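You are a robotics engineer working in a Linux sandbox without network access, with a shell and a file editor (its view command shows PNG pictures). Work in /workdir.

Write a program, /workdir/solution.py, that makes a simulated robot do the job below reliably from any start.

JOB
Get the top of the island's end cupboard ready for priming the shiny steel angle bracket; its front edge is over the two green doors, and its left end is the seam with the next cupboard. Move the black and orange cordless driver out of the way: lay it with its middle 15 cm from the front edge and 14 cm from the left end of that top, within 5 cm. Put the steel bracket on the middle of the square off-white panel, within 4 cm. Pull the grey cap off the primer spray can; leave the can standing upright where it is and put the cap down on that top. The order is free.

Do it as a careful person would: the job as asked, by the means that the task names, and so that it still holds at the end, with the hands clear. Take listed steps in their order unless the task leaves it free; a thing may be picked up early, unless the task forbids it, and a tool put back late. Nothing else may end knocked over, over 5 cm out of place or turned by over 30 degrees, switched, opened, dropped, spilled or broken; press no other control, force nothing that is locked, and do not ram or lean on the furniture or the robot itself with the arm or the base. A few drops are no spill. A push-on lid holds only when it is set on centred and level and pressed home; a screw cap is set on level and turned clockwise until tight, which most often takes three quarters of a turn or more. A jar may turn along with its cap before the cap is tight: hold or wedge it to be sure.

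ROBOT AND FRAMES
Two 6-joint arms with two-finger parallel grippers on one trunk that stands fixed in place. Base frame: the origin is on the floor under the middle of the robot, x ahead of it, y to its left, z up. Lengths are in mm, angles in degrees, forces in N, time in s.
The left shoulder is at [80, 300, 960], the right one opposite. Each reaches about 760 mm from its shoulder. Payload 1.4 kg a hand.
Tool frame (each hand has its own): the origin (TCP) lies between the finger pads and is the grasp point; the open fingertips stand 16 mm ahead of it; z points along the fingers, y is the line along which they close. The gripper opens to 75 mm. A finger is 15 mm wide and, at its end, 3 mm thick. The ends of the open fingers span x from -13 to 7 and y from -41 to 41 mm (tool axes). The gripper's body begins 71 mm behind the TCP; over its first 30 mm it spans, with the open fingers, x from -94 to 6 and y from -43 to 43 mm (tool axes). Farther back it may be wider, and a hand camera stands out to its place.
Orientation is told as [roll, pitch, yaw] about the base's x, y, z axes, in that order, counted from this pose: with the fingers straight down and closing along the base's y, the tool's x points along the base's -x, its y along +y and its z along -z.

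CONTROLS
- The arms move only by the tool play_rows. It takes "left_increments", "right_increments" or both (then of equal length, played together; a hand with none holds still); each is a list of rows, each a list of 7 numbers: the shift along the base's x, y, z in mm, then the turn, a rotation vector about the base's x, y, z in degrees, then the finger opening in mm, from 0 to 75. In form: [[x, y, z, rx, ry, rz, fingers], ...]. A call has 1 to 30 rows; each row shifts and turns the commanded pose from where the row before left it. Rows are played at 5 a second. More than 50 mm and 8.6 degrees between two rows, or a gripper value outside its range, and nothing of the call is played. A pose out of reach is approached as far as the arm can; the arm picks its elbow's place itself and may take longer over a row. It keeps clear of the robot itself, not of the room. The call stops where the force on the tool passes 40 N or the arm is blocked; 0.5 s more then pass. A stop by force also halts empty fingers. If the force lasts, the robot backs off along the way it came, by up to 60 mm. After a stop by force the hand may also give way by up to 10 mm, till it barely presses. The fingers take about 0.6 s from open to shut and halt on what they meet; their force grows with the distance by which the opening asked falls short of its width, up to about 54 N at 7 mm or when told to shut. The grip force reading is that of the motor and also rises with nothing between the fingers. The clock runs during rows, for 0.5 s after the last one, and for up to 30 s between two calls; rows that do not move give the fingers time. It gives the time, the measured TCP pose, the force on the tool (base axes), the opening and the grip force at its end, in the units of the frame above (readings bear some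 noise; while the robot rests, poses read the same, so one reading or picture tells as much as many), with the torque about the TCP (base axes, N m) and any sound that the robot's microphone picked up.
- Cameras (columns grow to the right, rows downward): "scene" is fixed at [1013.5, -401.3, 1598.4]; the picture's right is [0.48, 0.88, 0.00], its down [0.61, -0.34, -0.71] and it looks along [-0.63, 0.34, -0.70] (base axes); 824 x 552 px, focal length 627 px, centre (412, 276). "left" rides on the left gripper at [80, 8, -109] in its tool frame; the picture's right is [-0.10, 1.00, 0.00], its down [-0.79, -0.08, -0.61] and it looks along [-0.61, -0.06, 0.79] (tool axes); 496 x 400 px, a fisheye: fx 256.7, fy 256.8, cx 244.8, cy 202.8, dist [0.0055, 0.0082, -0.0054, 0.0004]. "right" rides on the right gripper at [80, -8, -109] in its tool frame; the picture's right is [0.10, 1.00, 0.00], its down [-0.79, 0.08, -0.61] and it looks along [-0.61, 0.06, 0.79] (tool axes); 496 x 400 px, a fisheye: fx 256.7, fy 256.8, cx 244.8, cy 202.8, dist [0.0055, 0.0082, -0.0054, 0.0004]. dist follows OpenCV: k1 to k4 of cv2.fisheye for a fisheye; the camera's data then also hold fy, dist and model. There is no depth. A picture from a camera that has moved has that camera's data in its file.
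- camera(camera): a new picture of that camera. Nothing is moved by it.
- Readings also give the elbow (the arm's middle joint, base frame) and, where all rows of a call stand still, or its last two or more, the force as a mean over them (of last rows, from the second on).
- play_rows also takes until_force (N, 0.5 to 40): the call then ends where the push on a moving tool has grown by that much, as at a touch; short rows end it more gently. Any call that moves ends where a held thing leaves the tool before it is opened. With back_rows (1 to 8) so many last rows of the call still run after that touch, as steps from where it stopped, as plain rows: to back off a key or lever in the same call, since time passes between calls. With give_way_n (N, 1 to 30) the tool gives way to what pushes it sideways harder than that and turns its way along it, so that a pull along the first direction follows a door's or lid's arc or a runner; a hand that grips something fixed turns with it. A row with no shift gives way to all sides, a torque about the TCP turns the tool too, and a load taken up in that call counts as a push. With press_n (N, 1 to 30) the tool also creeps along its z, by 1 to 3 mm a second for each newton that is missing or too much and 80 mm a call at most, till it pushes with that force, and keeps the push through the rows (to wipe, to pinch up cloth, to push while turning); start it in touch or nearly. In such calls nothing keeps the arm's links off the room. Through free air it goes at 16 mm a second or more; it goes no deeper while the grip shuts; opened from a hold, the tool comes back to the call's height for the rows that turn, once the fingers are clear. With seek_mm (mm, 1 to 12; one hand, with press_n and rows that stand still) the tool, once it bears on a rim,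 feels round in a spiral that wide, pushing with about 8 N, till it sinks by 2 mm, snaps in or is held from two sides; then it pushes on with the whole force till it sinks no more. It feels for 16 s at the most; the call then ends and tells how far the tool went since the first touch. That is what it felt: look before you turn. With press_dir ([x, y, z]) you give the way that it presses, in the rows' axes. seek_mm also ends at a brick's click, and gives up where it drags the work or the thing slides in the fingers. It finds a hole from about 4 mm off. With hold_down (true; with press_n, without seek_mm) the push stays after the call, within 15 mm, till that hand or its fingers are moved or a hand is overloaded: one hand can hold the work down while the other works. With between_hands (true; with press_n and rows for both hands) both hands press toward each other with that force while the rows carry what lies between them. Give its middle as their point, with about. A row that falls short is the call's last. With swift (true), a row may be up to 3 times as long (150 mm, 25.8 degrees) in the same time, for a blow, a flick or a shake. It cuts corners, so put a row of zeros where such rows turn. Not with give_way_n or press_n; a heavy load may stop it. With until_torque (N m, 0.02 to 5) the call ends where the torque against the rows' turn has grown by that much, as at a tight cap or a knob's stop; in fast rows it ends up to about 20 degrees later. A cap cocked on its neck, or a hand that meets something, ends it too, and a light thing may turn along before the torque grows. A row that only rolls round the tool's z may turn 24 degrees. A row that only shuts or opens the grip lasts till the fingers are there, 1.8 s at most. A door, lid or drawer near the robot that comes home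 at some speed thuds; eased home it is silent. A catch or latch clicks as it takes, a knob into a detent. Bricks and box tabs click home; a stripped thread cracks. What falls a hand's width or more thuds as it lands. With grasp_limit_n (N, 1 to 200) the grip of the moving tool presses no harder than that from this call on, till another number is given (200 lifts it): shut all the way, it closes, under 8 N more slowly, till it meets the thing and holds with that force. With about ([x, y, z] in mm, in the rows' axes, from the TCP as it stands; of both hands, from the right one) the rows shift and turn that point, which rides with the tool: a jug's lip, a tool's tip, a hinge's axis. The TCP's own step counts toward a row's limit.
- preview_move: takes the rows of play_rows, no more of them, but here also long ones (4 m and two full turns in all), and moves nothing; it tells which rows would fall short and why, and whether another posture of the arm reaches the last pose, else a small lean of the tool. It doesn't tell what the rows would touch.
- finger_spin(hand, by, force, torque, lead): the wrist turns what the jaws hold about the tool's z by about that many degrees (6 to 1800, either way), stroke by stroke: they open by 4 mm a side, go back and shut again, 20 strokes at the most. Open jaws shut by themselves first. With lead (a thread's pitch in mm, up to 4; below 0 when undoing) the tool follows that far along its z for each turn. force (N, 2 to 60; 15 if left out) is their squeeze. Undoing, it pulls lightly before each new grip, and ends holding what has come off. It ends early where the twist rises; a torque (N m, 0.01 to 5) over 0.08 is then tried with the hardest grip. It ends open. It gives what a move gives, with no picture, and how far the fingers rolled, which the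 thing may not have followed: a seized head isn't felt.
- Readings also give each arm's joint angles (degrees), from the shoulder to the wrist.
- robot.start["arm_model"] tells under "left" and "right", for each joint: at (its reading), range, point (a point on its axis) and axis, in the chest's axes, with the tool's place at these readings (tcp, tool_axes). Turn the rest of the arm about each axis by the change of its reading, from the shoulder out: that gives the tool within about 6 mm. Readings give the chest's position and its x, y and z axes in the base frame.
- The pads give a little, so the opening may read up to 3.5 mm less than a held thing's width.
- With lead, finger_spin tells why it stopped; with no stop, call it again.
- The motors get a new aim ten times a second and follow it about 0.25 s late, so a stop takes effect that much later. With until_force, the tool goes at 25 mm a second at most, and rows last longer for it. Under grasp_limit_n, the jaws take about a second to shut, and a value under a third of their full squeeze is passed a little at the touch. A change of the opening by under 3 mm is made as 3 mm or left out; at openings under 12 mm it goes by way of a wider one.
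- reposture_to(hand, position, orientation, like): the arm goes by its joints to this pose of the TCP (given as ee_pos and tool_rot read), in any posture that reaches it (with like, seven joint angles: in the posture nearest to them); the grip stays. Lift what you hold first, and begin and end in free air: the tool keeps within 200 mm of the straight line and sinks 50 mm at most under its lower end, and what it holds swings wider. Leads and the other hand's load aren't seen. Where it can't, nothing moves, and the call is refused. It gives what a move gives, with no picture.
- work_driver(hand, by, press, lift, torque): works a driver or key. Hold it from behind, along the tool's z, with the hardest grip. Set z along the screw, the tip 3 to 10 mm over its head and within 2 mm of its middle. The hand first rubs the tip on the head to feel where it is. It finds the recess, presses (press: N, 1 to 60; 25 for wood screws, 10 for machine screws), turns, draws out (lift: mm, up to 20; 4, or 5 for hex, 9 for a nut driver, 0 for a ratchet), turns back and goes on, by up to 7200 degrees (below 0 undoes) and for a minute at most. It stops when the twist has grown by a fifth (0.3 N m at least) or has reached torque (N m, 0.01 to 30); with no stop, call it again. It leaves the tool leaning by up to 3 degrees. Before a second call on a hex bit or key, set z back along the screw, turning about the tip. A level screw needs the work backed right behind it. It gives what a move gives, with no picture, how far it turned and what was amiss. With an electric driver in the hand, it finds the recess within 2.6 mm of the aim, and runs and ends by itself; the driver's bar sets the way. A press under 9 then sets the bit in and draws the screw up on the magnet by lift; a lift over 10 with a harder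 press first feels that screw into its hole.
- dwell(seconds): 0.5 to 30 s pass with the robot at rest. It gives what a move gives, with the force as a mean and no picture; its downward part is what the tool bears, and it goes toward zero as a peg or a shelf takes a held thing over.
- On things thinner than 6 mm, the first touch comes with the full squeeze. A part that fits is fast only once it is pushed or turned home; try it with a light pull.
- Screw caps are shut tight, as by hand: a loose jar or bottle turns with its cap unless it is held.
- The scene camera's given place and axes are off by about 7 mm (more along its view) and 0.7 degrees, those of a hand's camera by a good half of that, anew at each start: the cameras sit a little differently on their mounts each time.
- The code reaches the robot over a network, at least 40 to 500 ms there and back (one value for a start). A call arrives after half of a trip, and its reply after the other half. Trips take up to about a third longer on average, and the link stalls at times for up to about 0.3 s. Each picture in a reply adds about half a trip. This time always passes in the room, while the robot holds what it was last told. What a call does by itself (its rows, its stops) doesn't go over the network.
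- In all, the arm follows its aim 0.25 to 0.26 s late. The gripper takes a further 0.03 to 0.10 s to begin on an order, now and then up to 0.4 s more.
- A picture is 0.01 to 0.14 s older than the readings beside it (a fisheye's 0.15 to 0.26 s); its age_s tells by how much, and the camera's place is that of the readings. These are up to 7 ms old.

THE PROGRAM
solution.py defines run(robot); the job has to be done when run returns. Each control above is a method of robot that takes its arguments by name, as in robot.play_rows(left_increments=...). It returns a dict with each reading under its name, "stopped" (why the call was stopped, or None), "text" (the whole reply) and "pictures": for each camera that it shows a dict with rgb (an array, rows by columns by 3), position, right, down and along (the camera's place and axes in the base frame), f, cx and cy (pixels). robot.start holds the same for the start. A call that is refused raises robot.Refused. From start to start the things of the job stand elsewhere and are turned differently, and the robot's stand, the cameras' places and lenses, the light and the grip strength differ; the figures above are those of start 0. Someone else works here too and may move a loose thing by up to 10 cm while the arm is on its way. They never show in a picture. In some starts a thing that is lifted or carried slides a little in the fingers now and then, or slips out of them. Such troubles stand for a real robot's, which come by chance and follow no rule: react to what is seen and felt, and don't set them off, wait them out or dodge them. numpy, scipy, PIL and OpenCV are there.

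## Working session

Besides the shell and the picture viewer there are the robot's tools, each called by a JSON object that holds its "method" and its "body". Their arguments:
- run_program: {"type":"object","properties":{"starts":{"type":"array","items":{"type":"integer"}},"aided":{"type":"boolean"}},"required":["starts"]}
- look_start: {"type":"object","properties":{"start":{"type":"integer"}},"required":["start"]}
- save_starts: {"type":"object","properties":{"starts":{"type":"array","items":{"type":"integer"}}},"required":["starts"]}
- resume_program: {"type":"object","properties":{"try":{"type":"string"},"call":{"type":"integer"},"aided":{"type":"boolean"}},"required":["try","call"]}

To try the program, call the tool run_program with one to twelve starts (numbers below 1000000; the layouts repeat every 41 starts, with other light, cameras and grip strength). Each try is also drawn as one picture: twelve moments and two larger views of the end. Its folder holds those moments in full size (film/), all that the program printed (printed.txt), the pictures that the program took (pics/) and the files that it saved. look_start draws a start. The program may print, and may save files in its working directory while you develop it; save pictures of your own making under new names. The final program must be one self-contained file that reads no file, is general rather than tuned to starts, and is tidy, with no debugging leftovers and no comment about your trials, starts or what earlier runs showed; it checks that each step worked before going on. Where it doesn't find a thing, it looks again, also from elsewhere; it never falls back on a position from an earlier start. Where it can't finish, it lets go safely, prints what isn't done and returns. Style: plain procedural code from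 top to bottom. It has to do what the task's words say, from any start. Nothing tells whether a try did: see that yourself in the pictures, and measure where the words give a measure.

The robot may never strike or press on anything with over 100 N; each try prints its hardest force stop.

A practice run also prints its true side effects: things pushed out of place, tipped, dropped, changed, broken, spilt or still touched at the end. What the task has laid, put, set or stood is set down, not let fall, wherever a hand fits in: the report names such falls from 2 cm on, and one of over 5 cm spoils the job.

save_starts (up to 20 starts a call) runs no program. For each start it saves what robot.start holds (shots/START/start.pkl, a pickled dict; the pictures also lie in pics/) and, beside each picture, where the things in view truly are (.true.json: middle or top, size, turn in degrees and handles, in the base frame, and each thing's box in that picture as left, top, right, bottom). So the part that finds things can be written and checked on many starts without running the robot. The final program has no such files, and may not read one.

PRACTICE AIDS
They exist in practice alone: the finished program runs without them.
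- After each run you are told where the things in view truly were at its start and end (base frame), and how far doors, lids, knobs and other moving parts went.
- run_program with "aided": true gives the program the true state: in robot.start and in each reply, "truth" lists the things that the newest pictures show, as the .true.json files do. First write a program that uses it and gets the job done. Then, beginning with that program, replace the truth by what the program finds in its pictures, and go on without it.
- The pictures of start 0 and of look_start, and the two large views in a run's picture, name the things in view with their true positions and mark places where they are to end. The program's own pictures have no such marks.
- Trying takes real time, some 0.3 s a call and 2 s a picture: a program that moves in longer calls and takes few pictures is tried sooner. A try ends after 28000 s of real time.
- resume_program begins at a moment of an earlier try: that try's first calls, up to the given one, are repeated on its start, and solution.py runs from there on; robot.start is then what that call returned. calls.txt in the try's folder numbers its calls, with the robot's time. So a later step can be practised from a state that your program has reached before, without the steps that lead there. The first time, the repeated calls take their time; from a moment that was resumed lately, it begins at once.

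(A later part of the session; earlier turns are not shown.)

```bash
cd /workdir && cat src/g_handle.py src/h_job.py; cat dev/tail.py
```

```text
# ---------------------------------------------------------------- taking and laying

LIFT, STANDOFFS = 36, (105, 62, 34)
NO_LOAD = np.zeros((0, 4))
# For each thing: the opening to come with, its width in the grip, its weight, and its middle.
OPENING = {"driver": 75, "bracket": 50, "cap": 75, "can": 75}
WIDTH = {"driver": 42, "bracket": 3, "cap": 65, "can": 65}
WEIGHT = {"driver": 14, "bracket": 2.5, "cap": 0}
MIDDLE = {"driver": (12, 17, 0), "bracket": (0, 0, 0), "cap": (0, 0, 0)}
# The poses of a hand on a thing, in the thing's frame: the driver by its handle, clear of
# the trigger, the bracket by one upright, the cap from above.
GRIPS = {"driver": grid([-2.5], [34], [31], [-90, 90], range(-16, 17, 4), [68, 75, 82]),
         "bracket": grid([-58.5, 58.5], [0], [32, 41], [-90, 90], [0], [50, 60, 70, 80]),
         "cap": grid([0], [0], [29], range(-90, 91, 15), [0], [40, 55, 70])}


def hand_pose(places, grips):
    """The hand's poses for grips on a thing at the given places."""
    position = (spin(places[..., 3]) @ grips[..., :3, None])[..., 0] + places[..., :3]
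    angles = grips[..., 3:] + places[..., 3:] * (1, 0, 0)
    return np.concatenate([position, wrap(angles)], -1)


def grip_of(place, pose):
    return np.r_[to_local(place, pose[:3]), pose[3] - place[3], pose[4:]]


def load_balls(name, grip):
    """The balls of a held thing, in the tool frame."""
    balls = thing_balls(name)
    return np.c_[(balls[:, :3] - grip[:3]) @ axes_of(grip), balls[:, 3]]


def reaching_cost(job, hand, name, poses):
    """How crowded it is for a hand that comes to a thing along its fingers."""
    balls = hand_balls(OPENING[name])
    return sum(crowding(gaps(job, hand, backed(poses, standoff), balls, name)) for standoff in (0, 50, STANDOFFS[0]))


def best_goal(job, hand, name, grip, yaw, spots):
    """The best place for a held thing, and its cost. Each spot is x, y, z and a cost of its own."""
    job = dict(job, things={other: place for other, place in job["things"].items() if other != name})
    turns = np.repeat(np.arange(-120, 121, 15), len(spots))
    spots = np.resize(spots, (len(turns), 4))
    places = np.c_[spots[:, :3] - spin(yaw + turns) @ MIDDLE[name], yaw + turns]
    poses, balls = hand_pose(places, grip), hand_balls(OPENING[name])
    costs = spots[:, 3] + (0.02 + 0.02 * WEIGHT[name]) * np.abs(turns)
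    costs += crowding(gaps(job, hand, raised(poses, 12), load_gaps_balls(name, grip)))
    for some in (poses, raised(poses, LIFT), backed(poses, 80)):
        costs += crowding(gaps(job, hand, some, balls))
    return places[costs.argmin()], costs.min()


def load_gaps_balls(name, grip):
    return np.vstack([hand_balls(WIDTH[name]), load_balls(name, grip)])


def reach_for(job, hand, name, grip):
    """Brings the open hand round a thing in stages, each aimed by a look with its own camera."""
    state = np.r_[job["things"][name], 0, 0]
    job["opening"][hand] = OPENING[name]
    travel(job, hand, backed(hand_pose(state[:4], grip), STANDOFFS[0]))
    job["near"][hand] = True
    shifts, enough = grid(range(-18, 19, 4), range(-18, 19, 4), (-8, 0, 8)), 0.8 * FOUND
    for standoff in (*STANDOFFS[1:], 0):
        check_unmoved(job)
        view = take_view(job, hand)
        for other in set(job["things"]) & {"can", "open can", "driver", "cap"} - {name}:
            hide(view, SHAPES[other], job["things"][other], 5)
        seen, score = locate(view, name, state[:3], shifts, [state[3]], state[4:])
        if score < enough or np.linalg.norm(seen[:2] - state[:2]) > 1.5 * shifts.max():
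            raise RuntimeError(f"the {hand} hand does not see the {name} where it should be")
        state, shifts, enough = seen, grid(range(-6, 7, 2), range(-6, 7, 2), (-4, 0, 4)), 0.55 * FOUND
        pose = backed(hand_pose(state[:4], grip), standoff)
        pose = pose_from(pose[:3], turn_matrix([-state[4], -state[5], 0]) @ axes_of(pose))
        go_straight(job, hand, pose, 6 if standoff == STANDOFFS[1] else 4, 8)


def check_grip(job, hand, name):
    if not 0.3 * WIDTH[name] - 1 < job["now"][hand + "_width"] or abs(job["now"][hand + "_width"] - WIDTH[name]) > 9:
        raise RuntimeError(f"the {name} is not properly in the {hand} hand")


def take(job, hand, name, grip):
    reach_for(job, hand, name, grip)
    set_fingers(job, hand, 0)
    check_grip(job, hand, name)


def bear(job, hand, pose, at, start, end):
    """Changes the lifting force that a hand at the given pose puts on a point."""
    steps = np.linspace(start, end, int(abs(end - start) / 1.5) + 2)
    play(job, {hand: np.array([pushing(hand, pose, lift, at) for lift in steps])})


def lower_to_rest(job, hand):
    """Lowers a held thing until the hand stops following, and eases off again."""
    start, asked = pose_of(job, hand), 0
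    while asked < 300 and (lag := asked - (start[2] - pose_of(job, hand)[2])) < 12:
        glide(job, hand, [start, raised(start, -8)], 4)
        asked += 8
    glide(job, hand, [start, raised(start, max(lag - 6, 0))], 4)


def let_go(job, hand):
    """Sets down what the hand holds, opens it and draws it back."""
    name = job["holding"].pop(hand, None)
    job["load"][hand] = NO_LOAD
    if name and job["now"][hand + "_width"] > 0.3 * WIDTH[name]:
        lower_to_rest(job, hand)
        pose = pose_of(job, hand)
        bear(job, hand, pose, pose[:3], WEIGHT[name], 0)
    if job["opening"][hand] == 0:
        set_fingers(job, hand, OPENING.get(name, 75))
    if job["near"].pop(hand, False):
        pose = pose_of(job, hand)
        glide(job, hand, [pose, backed(pose, 30), backed(pose, 85)], 10)


def lay(job, hand, name, grip, goal):
    """Carries a held thing to the goal and sets it down there."""
    pose = hand_pose(goal, grip)
    travel(job, hand, raised(pose, LIFT), 8, 12)
    check_grip(job, hand, name)
    check_unmoved(job)
    glide(job, hand, [pose_of(job, hand), raised(pose, 12)], 6)
    job["things"][name] = goal
    let_go(job, hand)


def carry(job, name, spots):
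    """Picks a thing up with the hand and grip that suit best, and lays it on the best of the spots."""
    place, plans = job["things"][name], []
    grips = GRIPS[name]
    for hand in HANDS:
        costs = reaching_cost(job, hand, name, hand_pose(place, grips)) + 4 * np.abs(grips[:, 4]) + 5 * grips[:, 2]
        for i in np.argsort(costs)[:4 if len(spots) > 1 else 16]:
            goal, cost = best_goal(job, hand, name, grips[i], place[3], spots)
            plans.append((costs[i] + cost, hand, grips[i], goal))
    _, hand, grip, goal = min(plans, key=lambda plan: plan[0])
    take(job, hand, name, grip)
    pose = pose_of(job, hand)
    grip = grip_of(place, pose)
    job["holding"][hand], job["load"][hand] = name, load_balls(name, grip)
    del job["things"][name]
    bear(job, hand, pose, to_base(place, MIDDLE[name]), 0, WEIGHT[name])
    go_straight(job, hand, raised(pose, LIFT), 10, 8)
    check_grip(job, hand, name)
    lay(job, hand, name, grip, goal)


# ---------------------------------------------------------------- the job

DRIVER_GOAL = (150, -140, 0)  # from the top's front left corner
HARDEST_PULL = 44
# Poses of the left hand, mirrored for the right: out of the scene camera's way, and looking over the top.
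PARK = np.array([225, 440, 1060, 30, 0, 65.0])
LOOKOUTS = np.array([[330, 260, 1130, -20, 0, 60], [420, 130, 1140, -50, 0, 55.0]])


def mirrored(hand, pose):
    return pose * (1, SIDE[hand], 1, SIDE[hand], SIDE[hand], 1)


def cap_spots(job):
    """Spots on the top for the cap: handy, off the edges, and out of the way of the other work."""
    things = job["things"]
    local = grid(range(60, 241, 30), range(-770, -59, 30), [0])
    spots = to_base(things["top"], local)
    costs = 0.6 * np.maximum(np.abs(local[:, 0] - TOP_DEPTH / 2) - 50, 0)
    costs += 0.05 * np.linalg.norm(spots - things["open can"][:3], axis=1)
    costs += 0.5 * np.maximum(190 - np.linalg.norm(local - DRIVER_GOAL, axis=1), 0)
    for name in set(things) & {"bracket", "open can", "driver", "panel"}:
        costs += np.maximum(80 - distance_from(name, things[name], spots + 10 * UP), 0)
    return np.c_[spots, costs][np.argsort(costs)[:60]]


def plan_uncapping(job):
    """Which hand holds the can and which pulls the cap, and their grips."""
    can, plans = job["things"]["can"], []
    for holder, puller in (HANDS, HANDS[::-1]):
        holds = backed(grid([0], [0], [100, 108], -SIDE[holder] * np.arange(-20, 121, 10), [0], [7, 12]), 4)
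        pulls = backed(grid([0], [0], [176], -SIDE[puller] * np.arange(-20, 121, 10), [0], range(18, 51, 8)), 1)
        hold_poses, pull_poses = hand_pose(can, holds), hand_pose(can, pulls)
        hold_costs = reaching_cost(job, holder, "can", hold_poses)
        pull_costs = reaching_cost(job, puller, "can", pull_poses) + 2 * np.maximum(42 - pulls[:, 5], 0)
        strained = np.array([pushing(puller, pose, 30, pose[:3]) for pose in pull_poses])
        pull_costs += crowding(5 * posture(puller, strained)[2][:, None])
        coming = arm_balls(puller, np.array([backed(pull_poses, standoff) for standoff in (0, 50)]), hand_balls(75))
        for i in np.argsort(hold_costs)[:40]:
            apart = gap_between(*coming, *arm_balls(holder, hold_poses[i], hand_balls(WIDTH["can"])))
            costs = hold_costs[i] + pull_costs + 2 * crowding(apart.T)
            plans.append((costs.min(), holder, holds[i], puller, pulls[costs.argmin()]))
    return min(plans, key=lambda plan: plan[0])[1:]


def pull_apart(job, holder, puller):
    """Pulls ever harder, with the holder pushing down against it. Returns whether the cap came off."""
    poses = {hand: pose_of(job, hand) for hand in HANDS}
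    axis, shares = job["things"]["can"][:3], {puller: 1, holder: -0.8}
    force, off = 0, False
    while not off and force < HARDEST_PULL:
        play(job, {hand: np.array([pushing(hand, poses[hand], shares[hand] * lift, axis)
                                   for lift in np.linspace(force, force + 3, 5)]) for hand in HANDS})
        force += 3
        rise = {hand: pose_of(job, hand)[2] - poses[hand][2] for hand in HANDS}
        off = rise[puller] - rise[holder] > 22
    steps = np.linspace(force, 0, force + 1)
    play(job, {hand: np.array([pushing(hand, poses[hand], shares[hand] * lift, axis) for lift in steps])
               for hand in ([holder] if off else HANDS)})
    settle(job, holder, poses[holder], 6)
    return off


def uncap(job):
    """One hand holds the can, the other pulls the cap off and stands it on the top."""
    holder, hold, puller, pull = plan_uncapping(job)
    take(job, holder, "can", hold)
    take(job, puller, "can", pull)
    can = job["things"]["can"]
    grip = grip_of(can + (0, 0, CAP_FOOT, 0), pose_of(job, puller))
    if not pull_apart(job, holder, puller):
        raise RuntimeError("the cap does not come off")
    job["things"]["open can"] = job["things"].pop("can")
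    job["holding"][puller], job["load"][puller] = "cap", load_balls("cap", grip)
    check_grip(job, puller, "cap")
    lay(job, puller, "cap", grip, best_goal(job, puller, "cap", grip, 0, cap_spots(job))[0])
    travel(job, puller, mirrored(puller, PARK))
    let_go(job, holder)


def park(job):
    for hand in HANDS:
        if np.linalg.norm((pose_of(job, hand) - mirrored(hand, PARK)) * TURN_WORTH) > 30:
            travel(job, hand, mirrored(hand, PARK), 20)


def look_for_all(job):
    """Finds every thing afresh, from other places too if need be. Returns those not seen."""
    names = ["driver", "panel", "bracket"] + (["open can", "cap"] if "open can" in job["things"] else ["can"])
    missing = survey(job, "scene", names)
    for pose, hand in itertools.product(LOOKOUTS, HANDS):
        if missing:
            travel(job, hand, mirrored(hand, pose))
            missing = survey(job, hand, missing)
            park(job)
    return missing


def work_left(job, missing):
    """The parts of the job that are not seen to be done."""
    things = {name: place for name, place in job["things"].items() if name not in missing}
    done = {"driver": False, "cap": False, "bracket": False}
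    if "driver" in things:
        miss = to_base(things["driver"], MIDDLE["driver"]) - to_base(things["top"], DRIVER_GOAL)
        done["driver"] = np.linalg.norm(miss) < 22
    if "cap" in things and "open can" in things:
        done["cap"] = things["cap"][2] == TOP_Z
    if "bracket" in things and "panel" in things:
        done["bracket"] = np.linalg.norm(things["bracket"][:3] - things["panel"][:3] - PANEL_THICK * UP) < 22
    return [part for part in done if not done[part]]


def do_part(job, part, missing):
    things = job["things"]
    needs = {"driver": {"driver"}, "cap": {"can", "open can", "cap"}, "bracket": {"bracket", "panel"}}[part]
    if needs & set(missing):
        raise RuntimeError("not found: " + ", ".join(missing))
    if part == "driver":
        carry(job, "driver", np.r_[to_base(things["top"], DRIVER_GOAL), 0][None])
    elif part == "bracket":
        carry(job, "bracket", np.r_[things["panel"][:3] + PANEL_THICK * UP, 0][None])
    elif "can" in things:
        uncap(job)
    else:
        carry(job, "cap", cap_spots(job))


def get_bearings(job):
    """Checks the cameras against the robot's own parts and finds the top."""
    pictures = job["robot"].start["pictures"]
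    for hand in HANDS:
        job["mounts"][hand] = find_hand_mount(make_view(pictures[hand]), pose_of(job, hand))[0]
    view = take_view(job, "scene")
    job["mounts"]["scene"] = find_scene_mount(view)[0]
    job["things"]["top"] = find_top(take_view(job, "scene"))[0]


def run(robot):
    job = {"robot": robot, "now": robot.start, "mounts": {"scene": {}}, "things": {"trunk": np.zeros(4)},
           "opening": dict.fromkeys(HANDS, 75), "load": dict.fromkeys(HANDS, NO_LOAD), "holding": {}, "near": {}}
    get_bearings(job)
    survey(job, "scene", ["can", "driver", "panel", "bracket"])
    failures = {"driver": 0, "cap": 0, "bracket": 0}
    left, part = list(failures), "driver"
    for _ in range(14):
        try:
            for hand in HANDS:
                let_go(job, hand)
            park(job)
            missing = look_for_all(job)
            left = work_left(job, missing)
            if all(failures[part] >= 5 for part in left):
                break
            part = min(left, key=lambda part: failures[part] // 2)
            do_part(job, part, missing)
        except (RuntimeError, robot.Refused) as trouble:
            print(f"{part}: {trouble}")
            failures[part] += 1
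    print("not done: " + ", ".join(left) if left else "all done")


# ---- development logging
import pickle as _pk, time as _tm, traceback as _tb
np.set_printoptions(precision=1, suppress=True, linewidth=200)
_T0 = _tm.process_time(); _N = [0]; _JOB = [None]
def _wrap(name, after):
    f = globals()[name]
    def g(*a, **k):
        try: r = f(*a, **k)
        except RuntimeError as e:
            print("   !", name, e); raise
        after(r, *a, **k); return r
    globals()[name] = g
def _clk(job): return "[%5.1f|%3.0f]" % (job["now"]["clock"], _tm.process_time() - _T0)
def _play(r, job, paths):
    now = job["now"]
    ex = [l for l in now["text"].split("\n") if l and not l.startswith(("left_", "right_", "chest", "clock", "left joints", "right joints"))]
    for h, p in paths.items():
        print(_clk(job), "  ", h[0], len(p) - 1, pose_of(job, h), "miss", pose_of(job, h) - p[-1], "F", np.array(now.get(h + "_mean force", now[h + "_wrist_force"])), "w", now[h + "_width"], ex or "")
_wrap("play", _play)
def _view(v, job, camera):
    _JOB[0] = job; _N[0] += 1
    if _N[0] == 3: _pk.dump(job["mounts"], open("mounts.pkl", "wb"))
    with open("views.pkl", "ab") as f: _pk.dump((_N[0], camera, {k: x for k, x in job["now"].items() if k not in ("pictures", "text")}, dict(job["things"]), dict(job["load"])), f)
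_wrap("take_view", _view)
def _loc(r, view, name, centre, shifts, yaws, tilt=(0, 0)):
    if "pivot" in view and len(yaws) == 1 and len(shifts) < 400: print("      hand look", _N[0], name, r[0], "%.2f" % r[1])
    elif len(shifts) < 400 and r[1] < 0.66: print("      low scene look", _N[0], name, r[0], "%.2f" % r[1])
_wrap("locate", _loc)
_wrap("survey", lambda r, job, camera, names: print(_clk(job), "survey", _N[0], camera, {n: p.round(0).tolist() for n, p in job["things"].items() if n != "trunk"}, "missing", r))
def _route(r, job, hand, goal):
    g = gaps(job, hand, between(r, 25), balls_of(job, hand)).min(0)
    print(_clk(job), "route", hand, r[1], r[2], r[3], {n: int(x) for n, x in zip(["reach", "arm", *job["things"]], g) if x < 30})
_wrap("plan_route", _route)
_wrap("plan_uncapping", lambda r, job: print(_clk(job), "plan", *r))
for _n in ("find_scene_mount", "find_hand_mount", "find_top"):
    _wrap(_n, lambda r, *a, _n=_n: print(_n, r[0] if _n != "find_scene_mount" else r[0].get("at", 0) - a[0]["at"], "%.2f" % r[1]))
_take = take
def take(job, hand, name, grip):
    print(_clk(job), "TAKE", hand, name, grip); _take(job, hand, name, grip)
_lay = lay
def lay(job, hand, name, grip, goal):
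    print(_clk(job), "LAY", hand, name, grip, goal); _lay(job, hand, name, grip, goal)
```

```bash
cd /workdir && ls runs runs/007_start0 runs/007_start0/pics | head -100; cut -c1-220 runs/007_start0/printed.txt | head -230
```

```text
runs:
002_start1
003_start0
004_start0
005_start0
006_start0
007_start0

runs/007_start0:
calls.txt
film
film.png
mounts.pkl
pics
printed.txt
solution.py
views.pkl

runs/007_start0/pics:
000_left.json
000_left.png
000_right.json
000_right.png
000_scene.json
000_scene.png
001_scene.json
001_scene.png
002_scene.json
002_scene.png
003_scene.json
003_scene.png
007_scene.json
007_scene.png
011_scene.json
011_scene.png
012_left.json
012_left.png
014_scene.json
014_scene.png
015_left.json
015_left.png
017_scene.json
017_scene.png
018_left.json
018_left.png
029_scene.json
029_scene.png
042_scene.json
042_scene.png
045_scene.json
045_scene.png
046_right.json
046_right.png
048_scene.json
048_scene.png
049_right.json
049_right.png
054_scene.json
054_scene.png
058_scene.json
058_scene.png
059_right.json
059_right.png
061_scene.json
061_scene.png
062_right.json
062_right.png
065_scene.json
065_scene.png
066_right.json
066_right.png
073_scene.json
073_scene.png
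074_left.json
074_left.png
076_scene.json
076_scene.png
077_left.json
077_left.png
080_scene.json
080_scene.png
081_left.json
081_left.png
101_scene.json
101_scene.png
120_scene.json
120_scene.png
122_scene.json
122_scene.png
123_right.json
123_right.png
125_scene.json
125_scene.png
126_right.json
126_right.png
128_scene.json
128_scene.png
129_right.json
129_right.png
136_scene.json
find_hand_mount [ 2.6 -5.1 -4.8] 0.89
find_hand_mount [-1.5  0.7 -0.2] 0.89
find_scene_mount [-5.2 -2.6 -4.7] 0.88
find_top [300. 376. 870.   0.] 0.75
      low scene look 3 bracket [ 560.7 -330.2  888.     0.3   -0.    -0. ] 0.39
[  0.0| 19] survey 3 scene {'top': [300.0, 376.0, 870.0, 0.0], 'can': [576.0, -17.0, 870.0, -0.0], 'driver': [390.0, 54.0, 870.0, 342.0], 'panel': [491.0, -254.0, 870.0, -1.0], 'bracket': [344.0, -160.0, 870.0, 87.0]} mi
[  0.0| 19] route left [ 278.5  347.9 1042.3   10.     0.1   81.6] [ 251.8  394.  1051.1   20.     0.1   73.3] [ 225.  440. 1060.   30.    0.   65.] {'reach': 2}
[ 23.2| 19]    l 12 [ 225.5  440.5 1059.5   30.3    0.3   65.2] miss [ 0.5  0.5 -0.5  0.3  0.3  0.2] F [2.5 0.7 2.7] w 75.0 
[ 23.2| 19] route right [ 233.3 -453.7 1042.3  -10.4    0.2   81.6] [ 229.2 -446.8 1051.2  -20.2    0.1   73.3] [ 225. -440. 1060.  -30.   -0.   65.] {'reach': 1}
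[ 26.3| 19]    r 9 [ 226.  -439.4 1061.2  -29.3    0.1   65.2] miss [1.  0.6 1.2 0.7 0.1 0.2] F [ 2.4 -0.8  3.6] w 75.0 
[ 26.3| 20] survey 4 scene {'top': [300.0, 376.0, 870.0, 0.0], 'can': [576.0, -17.0, 870.0, -0.0], 'driver': [390.0, 55.0, 870.0, 342.0], 'panel': [491.0, -254.0, 870.0, -1.0], 'bracket': [343.0, -160.0, 870.0, 87.0]} mi
[ 26.3| 20] TAKE left driver [ -2.5  34.   31.  -90.    4.   82. ]
[ 26.3| 20] route left [ 282.3  328.3 1041.2  -15.8    1.5   70.8] [ 339.1  216.  1023.   -62.     2.7   76.4] [ 395.9  103.8 1004.7 -108.1    4.    82. ] {}
[ 36.3| 20]    l 30 [ 394.8  104.4 1005.4 -108.1    4.    81.6] miss [-1.1  0.6  0.7 -0.  -0.  -0.4] F [-2.3  1.8 -1.6] w 75.0 
      hand look 6 driver [389.6  54.5 871.8 341.5   0.5  -0.6] 0.84
[ 41.4| 22]    l 6 [ 398.1   97.7  968.5 -108.6    4.    81.6] miss [ 1.4  0.6  4.5 -0.1  0.4  0.3] F [0.5 0.5 1.8] w 75.0 
      hand look 8 driver [389.3  54.2 871.8 341.5   0.8  -0.7] 0.76
[ 46.1| 23]    l 5 [ 398.3   92.6  937.2 -108.8    3.9   81.1] miss [ 1.3  0.1  0.8 -0.4  0.2  0.1] F [ 1.  -0.1  1.9] w 75.0 
      hand look 10 driver [388.7  54.  872.1 341.4   0.5  -0.4] 0.79
[ 50.9| 25]    l 5 [ 397.8   86.   903.  -108.4    3.7   81. ] miss [ 0.6 -1.  -0.1  0.1 -0.2 -0.4] F [0.5 0.3 2. ] w 75.0 
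[ 52.5| 25]    l 1 [ 398.2   86.   902.8 -108.8    3.7   80.9] miss [ 0.4  0.  -0.2 -0.4 -0.  -0.1] F [1.9 0.  2.5] w 44.2 
[ 55.8| 25]    l 10 [ 397.6   87.   905.3 -108.7    3.6   81. ] miss [-17.3  10.2 -38.8   0.1  -7.5   1.5] F [ 4.3 -1.2 -9.7] w 43.4 
[ 58.0| 25]    l 5 [ 391.3   87.2  926.4 -108.3    1.1   81.2] miss [ -6.9   1.2 -12.4   0.5  -2.6   0.3] F [ -6.6   5.  -19.3] w 42.6 
[ 59.9| 25]    l 3 [ 396.3   86.3  932.5 -108.8    2.    80.9] miss [-1.9  0.3 -6.3  0.  -1.7  0. ] F [ -4.5   2.9 -19.1] w 42.6 
[ 59.9| 25] LAY left driver [  -2.    32.5   32.8 -450.7    3.7   80.9] [433.3 223.6 870.  341.9]
[ 59.9| 26] route left [ 381.7  116.9  937.  -123.1    5.9   80.3] [ 417.8  197.   938.4 -116.9    8.    79.6] [ 441.5  255.1  938.8 -108.8    3.7   80.9] {'top': 28, 'can': 23}
[ 66.0| 26]    l 19 [ 436.1  248.4  944.1 -107.9    4.2   77.9] miss [-5.4 -6.7  5.3  0.9  0.6 -3. ] F [ -9.8   1.1 -20.3] w 42.0 
[ 67.7| 26]    l 2 [ 440.2  254.1  938.1 -109.4    3.3   79.9] miss [-1.3 -1.  -0.7 -0.6 -0.3 -1. ] F [ -9.6   1.3 -19.7] w 42.0 
[ 71.1| 27]    l 4 [ 443.4  254.7  918.3 -109.1    4.2   80.8] miss [ 1.9 -0.4  3.5 -0.3  0.6 -0.1] F [  1.6   0.3 -14.5] w 42.0 
[ 72.9| 27]    l 3 [ 441.6  254.7  911.4 -109.     4.2   80.8] miss [-1.8  0.   1.1  0.1  0.   0. ] F [  4.4   0.1 -12.8] w 42.0 
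[ 74.8| 27]    l 3 [ 441.4  254.6  911.2 -109.1    4.4   80.8] miss [-2.  -0.1  0.9  0.   0.2 -0. ] F [ 7.5  0.1 -8.3] w 42.0 
[ 76.6| 27]    l 3 [ 441.3  255.4  908.3 -108.8    4.9   80.7] miss [-2.1  0.7 -2.   0.3  0.7 -0.1] F [ 6.2  1.1 -4.6] w 42.0 
[ 78.5| 27]    l 3 [ 441.2  255.6  908.5 -108.8    4.9   80.7] miss [ -2.2   0.9 -17.8   0.3   0.7  -0.1] F [  0.1   0.8 -11.5] w 42.0 
[ 81.7| 27]    l 10 [ 440.3  255.1  906.9 -108.8    4.6   80.5] miss [-0.9 -0.5 -1.6 -0.  -0.3 -0.2] F [-1.7  1.9  0.3] w 42.0 
[ 83.4| 27]    l 1 [ 449.6  252.7  907.8 -109.     6.7   80.8] miss [ 9.3 -2.4  0.9 -0.2  2.1  0.4] F [-2.9  1.1 -0.7] w 75.0 
[ 86.6| 27]    l 10 [ 447.9  267.6  987.1 -109.2    6.7   81. ] miss [ 3.2 -1.1 -4.  -0.2  0.   0.2] F [-1.2 -0.5 -3.1] w 75.0 
[ 86.6| 27] route left [ 373.6  325.1 1011.4  -62.8    4.5   75.7] [ 299.3  382.5 1035.7  -16.4    2.2   70.3] [ 225.  440. 1060.   30.    0.   65.] {'driver': 29}
[ 93.2| 27]    l 27 [ 227.8  441.5 1067.5   29.8    1.2   64.6] miss [ 2.8  1.5  7.5 -0.2  1.2 -0.4] F [2.1 0.6 2. ] w 75.0 
[ 93.2| 28] survey 12 scene {'top': [300.0, 376.0, 870.0, 0.0], 'can': [577.0, -17.0, 870.0, -0.0], 'panel': [491.0, -254.0, 870.0, -1.0], 'bracket': [343.0, -160.0, 870.0, 87.0], 'driver': [433.0, 221.0, 870.0, 347.0]} 
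[ 93.2| 29] plan right [ -2.5  -3.  108.8  50.    0.   12. ] left [ -0.2   0.9 176.3 -80.    0.   18. ]
[ 93.2| 29] TAKE right can [ -2.5  -3.  108.8  50.    0.   12. ]
[ 93.2| 29] route right [ 382.8 -250.5 1043.9   18.8    1.2   41.3] [ 426.  -200.  1039.2   30.3    1.3   34. ] [ 508.8  -98.5 1000.7   50.     0.    12. ] {}
[103.0| 29]    r 28 [ 507.5 -102.8 1000.6   49.3    0.1   12.1] miss [-1.3 -4.3 -0.1 -0.7  0.1  0.1] F [-4.5 -1.7 -0.1] w 75.0 
      hand look 14 can [585.6  -3.5 845.7  -0.   -8.4   2.3] 0.77
[108.7| 31]    r 10 [545.5 -50.6 967.2  50.6   3.6   3.8] miss [ 1.4  2.4 -0.3  0.3 -0.  -0.3] F [-3.8 -1.7  1.8] w 75.0 
      hand look 16 can [593.2  -1.2 863.1  -0.   -7.3   2.3] 0.32
cap: the right hand does not see the can where it should be
[114.2| 32]    r 9 [ 494.3 -109.5  975.5   50.6    3.5    2.8] miss [ 2.4  6.8  2.7  0.  -0.1 -0.9] F [ 4.5  2.5 -0.9] w 75.0 
[114.2| 33] route right [ 485.  -249.4 1201.6   42.9  -11.    40.6] [ 311.1 -369.6 1111.9   -4.9   -4.8   58.3] [ 225. -440. 1060.  -30.    0.   65.] {'reach': 29, 'top': 18, 'panel': 0, 'bracket': 25}
[124.3| 33]    r 37 [ 222.8 -445.9 1057.8  -30.3    0.1   66.1] miss [-2.2 -5.9 -2.2 -0.3  0.1  1.1] F [ 2.6 -0.2  3.9] w 75.0 
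[124.3| 37] survey 17 scene {'top': [300.0, 376.0, 870.0, 0.0], 'can': [577.0, -17.0, 870.0, -0.0], 'panel': [488.0, -260.0, 870.0, 1.0], 'bracket': [343.0, -160.0, 870.0, 87.0], 'driver': [433.0, 221.0, 870.0, 347.0]} m
[124.3| 37] plan right [ -2.   -3.4 108.8  60.    0.   12. ] left [ -0.3   0.8 176.4 -70.    0.   26. ]
[124.3| 37] TAKE right can [ -2.   -3.4 108.8  60.    0.   12. ]
[124.3| 37] route right [ 323.2 -333.6 1038.8   -0.2    0.1   48.1] [ 423.6 -221.4 1019.7   29.9    0.    30. ] [ 524.  -109.1 1000.7   60.     0.    12. ] {}
[137.2| 37]    r 30 [ 520.6 -113.   998.4   59.4    0.1   12.4] miss [-3.4 -3.9 -2.3 -0.6  0.1  0.4] F [-4.3 -0.9 -0. ] w 75.0 
      hand look 19 can [575.1 -16.9 857.7  -0.   -1.8  -1.4] 0.91
[142.1| 38]    r 7 [542.2 -71.4 981.3  60.7   2.1  11. ] miss [-0.6  1.4  1.9  0.7 -0.  -0.2] F [-5.5 -1.9  0.3] w 75.0 
      hand look 21 can [577.7 -19.8 859.3  -0.   -0.6  -1.8] 0.87
[146.4| 40]    r 4 [560.9 -51.6 979.4  60.3   1.3  11.6] miss [ 1.8  0.4  4.2  0.3 -0.5 -0.8] F [-6.6 -2.5 -0.2] w 75.0 
[147.8| 40]    r 1 [560.9 -51.7 978.1  59.8   1.5  12. ] miss [ 1.8  0.3  2.9 -0.2 -0.3 -0.4] F [-1.2 -1.2  1. ] w 75.0 
      hand look 23 can [579.3 -20.3 860.6  -0.    0.7  -2.5] 0.61
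[152.3| 41]    r 5 [573.6 -23.8 966.5  59.8   1.9  14. ] miss [-3.7 -0.1 -3.  -0.2  0.1  0.1] F [-6.6 -3.   0.2] w 75.0 
[153.7| 41]    r 1 [577.5 -22.9 969.4  59.9   2.   14.1] miss [ 0.2  0.8 -0.1 -0.1  0.2  0.2] F [-6.1 -1.9 -0.9] w 75.0 
[155.4| 41]    r 1 [578.7 -22.7 969.8  59.8   2.1  14.2] miss [ 1.2  0.2  0.4 -0.   0.1  0.1] F [-3.7 -1.4 -0. ] w 65.0 
[155.4| 41] TAKE left can [ -0.3   0.8 176.4 -70.    0.   26. ]
[155.4| 41] route left [ 332.6  318.4 1075.4   -3.3    0.8   51.8] [ 438.7  195.6 1083.9  -36.6    0.4   38.9] [ 544.7   72.7 1092.5  -70.     0.    26. ] {}
[163.6| 41]    l 30 [ 543.2   73.3 1097.   -69.1    0.1   26.2] miss [-1.5  0.6  4.5  0.9  0.1  0.2] F [0.  0.3 1. ] w 75.0 
      hand look 25 can [571.9 -12.3 865.4  -0.    3.9   2. ] 0.75
[168.4| 42]    l 6 [ 553.    40.2 1071.8  -70.5    1.1   21.7] miss [ 0.4 -0.7  2.8 -0.5  0.6  0. ] F [-1.2  0.6  0.9] w 75.0 
      hand look 27 can [571.4 -10.6 868.3  -0.    4.6   2.2] 0.53
[172.4| 43]    l 4 [ 557.2   18.3 1058.   -70.5    0.1   20.9] miss [-3.5 -0.7 -1.6 -0.5 -0.4  0. ] F [-6.   2.4 -1.2] w 75.0 
[173.8| 43]    l 1 [ 559.9   18.4 1057.   -70.2    0.1   20.9] miss [-0.8 -0.6 -2.6 -0.2 -0.4  0. ] F [-7.1  2.3 -2.1] w 75.0 
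      hand look 29 can [573.  -12.6 869.3  -0.    4.3   2.3] 0.44
[177.9| 44]    l 5 [ 575.8   -9.6 1048.6  -69.5    1.    21. ] miss [ 3.1  2.2  2.8  0.5  0.2 -0.1] F [-7.9  3.3 -2.4] w 75.0 
[179.4| 44]    l 1 [ 576.2  -11.1 1048.9  -69.4    1.2   20.8] miss [ 3.5  0.7  3.1  0.5  0.5 -0.4] F [3.  1.1 2.3] w 75.0 
[180.9| 44]    l 1 [ 576.7  -11.8 1047.9  -69.4    1.3   20.6] miss [ 4.  -0.   2.1  0.5  0.5 -0.6] F [0.6 1.1 1.6] w 74.8 
[182.3| 44]    l 1 [ 576.6  -11.9 1047.8  -69.5    1.3   20.6] miss [ 3.9 -0.1  2.   0.4  0.6 -0.6] F [-1.9  1.7 -0.4] w 74.8 
[183.8| 44]    l 1 [ 576.2  -12.1 1048.1  -69.8    1.7   20.4] miss [ 3.5 -0.3  2.3  0.2  1.  -0.7] F [ 5.6 -0.8  2.9] w 74.8 
[185.5| 44]    l 1 [ 572.7  -14.4 1046.9  -70.4    1.1   20.7] miss [-3.5 -2.3 -1.2 -0.6 -0.5  0.2] F [ 3.5 -0.5  2.7] w 64.4 
[187.5| 44]    l 4 [ 572.6  -14.1 1048.2  -70.4    1.2   20.6] miss [  0.8   2.1 -20.2   0.7  -1.9   2.1] F [ 4.8 -1.3 -1.3] w 64.4 
[187.5| 44]    r 4 [578.9 -23.3 969.1  59.7   2.3  14.2] miss [ 2.3  1.9 16.   0.4 -1.4 -1.7] F [-3.1 -2.1  3.6] w 65.0 
[189.6| 44]    l 4 [ 572.5  -13.2 1049.4  -70.5    1.5   20.7] miss [  2.4   4.4 -40.6   1.3  -3.6   4.4] F [ 5.5 -1.4 -4.4] w 64.4 
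[189.6| 44]    r 4 [579.5 -22.9 968.4  59.9   2.3  13.9] miss [ 5.8  4.5 31.8  1.2 -2.7 -3.9] F [-2.  -1.   6.2] w 65.0 
[191.7| 44]    l 4 [ 572.1  -11.3 1050.6  -70.5    1.8   21. ] miss [  4.6   7.4 -61.    1.9  -5.3   6.7] F [10.2 -3.6 -4.6] w 64.4 
[191.7| 44]    r 4 [579.5 -21.1 967.9  60.3   2.4  13.6] miss [ 9.4  8.7 47.6  2.2 -3.8 -6.1] F [-3.9 -2.2  7.8] w 65.0 
[193.8| 44]    l 4 [ 572.6   -9.6 1051.7  -70.4    2.4   21.3] miss [  8.5   9.8 -81.5   2.6  -6.8   9. ] F [12.6 -3.6 -6.8] w 64.4 
[193.8| 44]    r 4 [581.1 -19.4 967.5  60.4   2.2  12.8] miss [15.  13.  63.3  2.9 -5.2 -8.8] F [-4.5 -1.5  9.4] w 65.0 
[195.8| 44]    l 4 [ 554.3  -19.2 1127.9  -74.3    8.3   14. ] miss [ -5.5   0.5 -26.8  -0.8  -3.    3.7] F [ 1.6 -0.  -2.2] w 64.4 ['heard: pop']
[195.8| 44]    r 4 [582.7 -17.  966.2  60.2   1.9  12.4] miss [ 21.1  18.1  77.9   3.4  -6.7 -11.1] F [-1.8 -0.2 10.7] w 65.0 ['heard: pop']
[200.1| 44]    r 15 [582.2 -16.4 969.4  60.4   1.9  12.9] miss [ 3.1  6.8 -0.3  0.6 -0.4 -1.3] F [-0.3  1.1 -0.1] w 65.0 
[201.7| 44]    r 2 [579.5 -20.4 970.2  60.2   2.1  14. ] miss [ 0.4  2.8  0.5  0.4 -0.3 -0.1] F [ 5.1  3.5 -0. ] w 65.0 
[201.7| 45] LAY left cap [ -4.6   2.4  29.9 -70.4   1.1  20.7] [360.  -4. 870.  30.]
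[201.7| 46] route left [ 525.8   32.8 1137.   -67.5    3.    14.4] [354.3  -0.2 936.8 -40.5  -1.9  23.3] [354.8  -4.2 935.9 -40.4   1.1  20.7] {'arm': 23, 'top': 27}
[211.5| 46]    l 32 [350.7  -6.7 954.2 -41.1   1.4  19.5] miss [-4.1 -2.5 18.3 -0.7  0.3 -1.1] F [0.  1.3 2.2] w 64.1 
[213.4| 46]    l 3 [354.5  -7.1 935.1 -40.7   1.5  20.1] miss [-0.3 -2.9 -0.8 -0.3  0.4 -0.5] F [-0.5 -0.2  3.1] w 64.1 
      low scene look 30 open can [569.3 -11.  870.   -0.    0.    0. ] 0.43
cap: the open can is no longer where it was
[216.1| 46]    l 3 [354.9  -5.5 926.6 -40.5   1.5  20.2] miss [ 0.4  1.6 -0.5  0.2  0.   0.1] F [-0.  -0.4  2.3] w 64.1 
[218.0| 46]    l 3 [355.1  -5.5 917.8 -40.5   1.5  20.2] miss [ 0.6  1.6 -9.3  0.2  0.   0.1] F [-0.8  0.1  3.2] w 64.1 
[219.8| 46]    l 3 [354.5  -5.5 911.7 -40.5   1.5  20.1] miss [  0.    1.6 -15.4   0.2   0.    0. ] F [-0.  -0.7  2.8] w 64.1 
[221.7| 46]    l 3 [354.5  -5.4 903.1 -40.5   1.5  20.1] miss [  0.    1.7 -24.    0.2   0.    0. ] F [-0.8 -0.2  2.9] w 64.1 
[223.6| 46]    l 3 [357.5  -8.3 901.8 -40.4   1.2  18.7] miss [  3.   -1.2 -25.3   0.3  -0.3  -1.5] F [-1.5  0.4  4.7] w 64.1 
[225.4| 46]    l 3 [360.2 -10.7 902.  -40.3   0.9  17. ] miss [  5.7  -3.6 -25.1   0.3  -0.5  -3.2] F [-2.8  2.1  7.3] w 64.1 
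[227.2| 46]    l 3 [359.9 -10.3 902.3 -40.5   1.   17.6] miss [  5.4  -3.2 -41.7   0.2  -0.5  -2.6] F [ 0.2 -1.4 -2.7] w 64.1 
[228.7| 46]    l 1 [359.9 -10.3 902.3 -40.5   1.   17.6] miss [ 0.  0.  0. -0.  0.  0.] F [ 0.  -1.2 -1.5] w 64.1 
[230.3| 46]    l 1 [357.9  -7.6 896.4 -40.5   1.2  19.2] miss [-2.   2.7 -5.9 -0.1  0.2  1.6] F [ 0.1 -1.6 -0.6] w 75.0 
[233.4| 46]    l 9 [296.4  45.  923.2 -40.5   1.5  19.9] miss [-0.1  0.9 -1.1  0.   0.3  0.8] F [ 3.3 -2.4 -1.1] w 75.0 
[235.1| 46]    r 1 [577.9 -23.  965.9  59.7   2.7  15.2] miss [-1.  -1.5 -4.2 -0.7  0.6  0.9] F [ 4.6  2.  -0.8] w 75.0 
[238.1| 46]    r 9 [538.8 -97.1 986.8  59.3   2.7  15.8] miss [ 1.3 -2.7 -1.3 -0.4  0.   0.6] F [ 4.3  1.9 -0.9] w 75.0 
[238.1| 47] route left [ 273.9  226.  1029.7  -13.4   -3.    49.4] [ 241.2  354.4 1053.4   11.5   -3.6   61.1] [ 225.  440. 1060.   30.    0.   65.] {'trunk': 20}
[245.4| 47]    l 27 [ 222.8  440.9 1055.2   29.9    0.3   65.6] miss [-2.2  0.9 -4.8 -0.1  0.3  0.6] F [-1.5 -2.  -4.1] w 75.0 
[245.4| 47] route right [ 434.1 -211.7 1011.2   29.5    1.8   32.2] [ 329.5 -325.9 1035.6   -0.2    0.9   48.6] [ 225. -440. 1060.  -30.   -0.   65.] {}
[253.5| 47]    r 30 [ 220.4 -442.6 1058.7  -30.2    0.1   64.8] miss [-4.6 -2.6 -1.3 -0.2  0.1 -0.2] F [-0.1  2.5 -2.8] w 75.0 
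[253.5| 51] survey 31 scene {'top': [300.0, 376.0, 870.0, 0.0], 'panel': [488.0, -260.0, 870.0, 1.0], 'bracket': [343.0, -160.0, 870.0, 87.0], 'driver': [433.0, 221.0, 870.0, 347.0], 'open can': [571.0, -13.0, 870.0, -0.
[253.5| 51] TAKE right bracket [-58.5   0.   32.  -90.    0.   50. ]
[253.5| 51] route right [ 237.8 -366.7 1033.3  -21.2    0.1   59.9] [ 255.2 -290.8 1007.9  -12.2    0.    54.9] [ 272.6 -214.9  982.4   -3.2    0.    50. ] {}
[262.6| 51]    r 15 [ 272.9 -213.5  986.3   -2.7    0.2   50.2] miss [0.3 1.4 3.9 0.5 0.2 0.2] F [ 0.6 -1.7  1.5] w 50.1 
      hand look 33 bracket [ 351.2 -162.8  861.3   89.2   -0.2   -6.9] 0.88
[268.3| 53]    r 8 [ 310.3 -220.   939.8   -1.2   -0.1   56.3] miss [-0.2  0.7 -0.9 -0.3 -0.1 -0.6] F [-1.1  1.3  2.1] w 50.1 
      hand look 35 bracket [ 350.6 -163.3  860.8   89.6   -1.6   -6.7] 0.86
[273.1| 55]    r 4 [ 328.7 -222.   919.5   -0.4    1.1   57.1] miss [ 0.4 -0.4  0.7  0.1 -0.4  0.4] F [-1.1  1.1  0.9] w 50.1 
      hand look 37 bracket [ 351.3 -162.5  858.    90.7   -2.6   -5.8] 0.86
[278.2| 56]    r 5 [ 354.6 -220.1  889.7    0.7    2.9   55.8] miss [ 2.5  0.9 -0.3  0.1  0.2 -0. ] F [-0.6  1.3  1.3] w 50.1 
[280.1| 57]    r 1 [ 353.8 -220.8  888.5    0.6    2.8   55.8] miss [-0.8 -0.7 -1.2 -0.1 -0.1  0. ] F [1.9 1.2 1.9] w 3.4 
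[281.7| 57]    r 2 [ 353.8 -220.6  888.7    0.6    3.1   55.7] miss [-4.8 -3.5 -6.5 -0.  -1.   1.3] F [ 1.3  1.  -2.6] w 3.4 
[284.0| 57]    r 5 [ 352.8 -220.5  922.4    0.7    3.1   56. ] miss [-1.   0.3 -2.1  0.1  0.3  0.3] F [-0.2  0.3 -3.5] w 3.4 
[284.0| 57] LAY right bracket [-59.9 -14.   18.5 -86.2   2.8  55.8] [ 488.3 -260.4  888.    86.8]
[284.0| 57] route right [ 368.1 -233.2  937.5    0.5    6.3   53.4] [ 393.3 -252.8  938.1   -0.3    5.5   53.9] [ 498.9 -321.   942.5    0.6    2.8   55.8] {'panel': 27}
[289.4| 57]    r 17 [ 499.8 -317.1  948.2    0.6    3.2   54.8] miss [ 0.9  3.9  5.7  0.   0.4 -0.9] F [-5.5  1.3 -2.7] w 3.4 
[293.8| 59]    r 6 [ 501.8 -320.4  921.8    0.7    3.    55.6] miss [ 2.9  0.6  3.3  0.1  0.2 -0.1] F [0.4 0.5 1.2] w 3.4 
[295.6| 59]    r 3 [ 502.  -321.1  912.9    0.7    3.    55.5] miss [ 0.2 -0.7 -0.9  0.  -0.  -0.1] F [0.7 0.7 1.4] w 3.4 
[297.5| 59]    r 3 [ 503.1 -320.9  908.3    0.8    2.9   55. ] miss [ 1.3 -0.5 -5.5  0.1 -0.1 -0.6] F [2.  0.2 1.9] w 3.4 
[299.3| 59]    r 3 [ 506.2 -321.8  907.9    0.8    2.8   54.2] miss [ 4.4 -1.4 -5.9  0.1 -0.1 -1.4] F [0.3 0.8 5.7] w 3.4 
[301.2| 59]    r 3 [ 509.8 -322.1  907.6    0.9    2.7   52.8] miss [ 8.  -1.7 -6.2  0.1 -0.3 -2.9] F [0.6 0.3 9.3] w 3.4 
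[303.0| 59]    r 3 [ 509.4 -321.9  907.9    0.9    2.8   52.8] miss [  7.6  -1.5 -25.7   0.2  -0.2  -2.8] F [-2.8  0.4 -0.4] w 3.4 
[304.7| 59]    r 2 [ 509.5 -321.3  907.6    0.9    2.7   53.1] miss [ 0.1  0.6 -0.3  0.  -0.1  0.2] F [-2.5  0.1  3.4] w 3.4 
[306.5| 59]    r 1 [ 504.  -320.5  900.     0.9    2.9   54.9] miss [-5.5  0.8 -7.6 -0.1  0.2  1.9] F [-1.9 -0.2  2.2] w 49.8 
[309.7| 59]    r 10 [ 449.9 -325.2  953.8    0.5    3.1   57.5] miss [ -5.3  -0.4 -15.7  -0.4   0.2   2.6] F [ 2.4  0.7 -1.5] w 49.8 
[309.7| 59] route right [ 374.9 -363.5  989.2   -9.7    2.1   60. ] [ 300.  -401.7 1024.6  -19.8    1.    62.5] [ 225. -440. 1060.  -30.   -0.   65.] {'bracket': 12}
[314.0| 59]    r 15 [ 224.2 -442.  1063.5  -30.4   -0.1   64.7] miss [-0.8 -2.   3.5 -0.4 -0.1 -0.3] F [ 1.2  1.3 -2.5] w 49.8 
[314.0| 63] survey 39 scene {'top': [300.0, 376.0, 870.0, 0.0], 'panel': [488.0, -260.0, 870.0, 1.0], 'driver': [433.0, 221.0, 870.0, 347.0], 'open can': [571.0, -13.0, 870.0, -0.0], 'cap': [362.0, -12.0, 870.0, 0.0], 'b
all done
```

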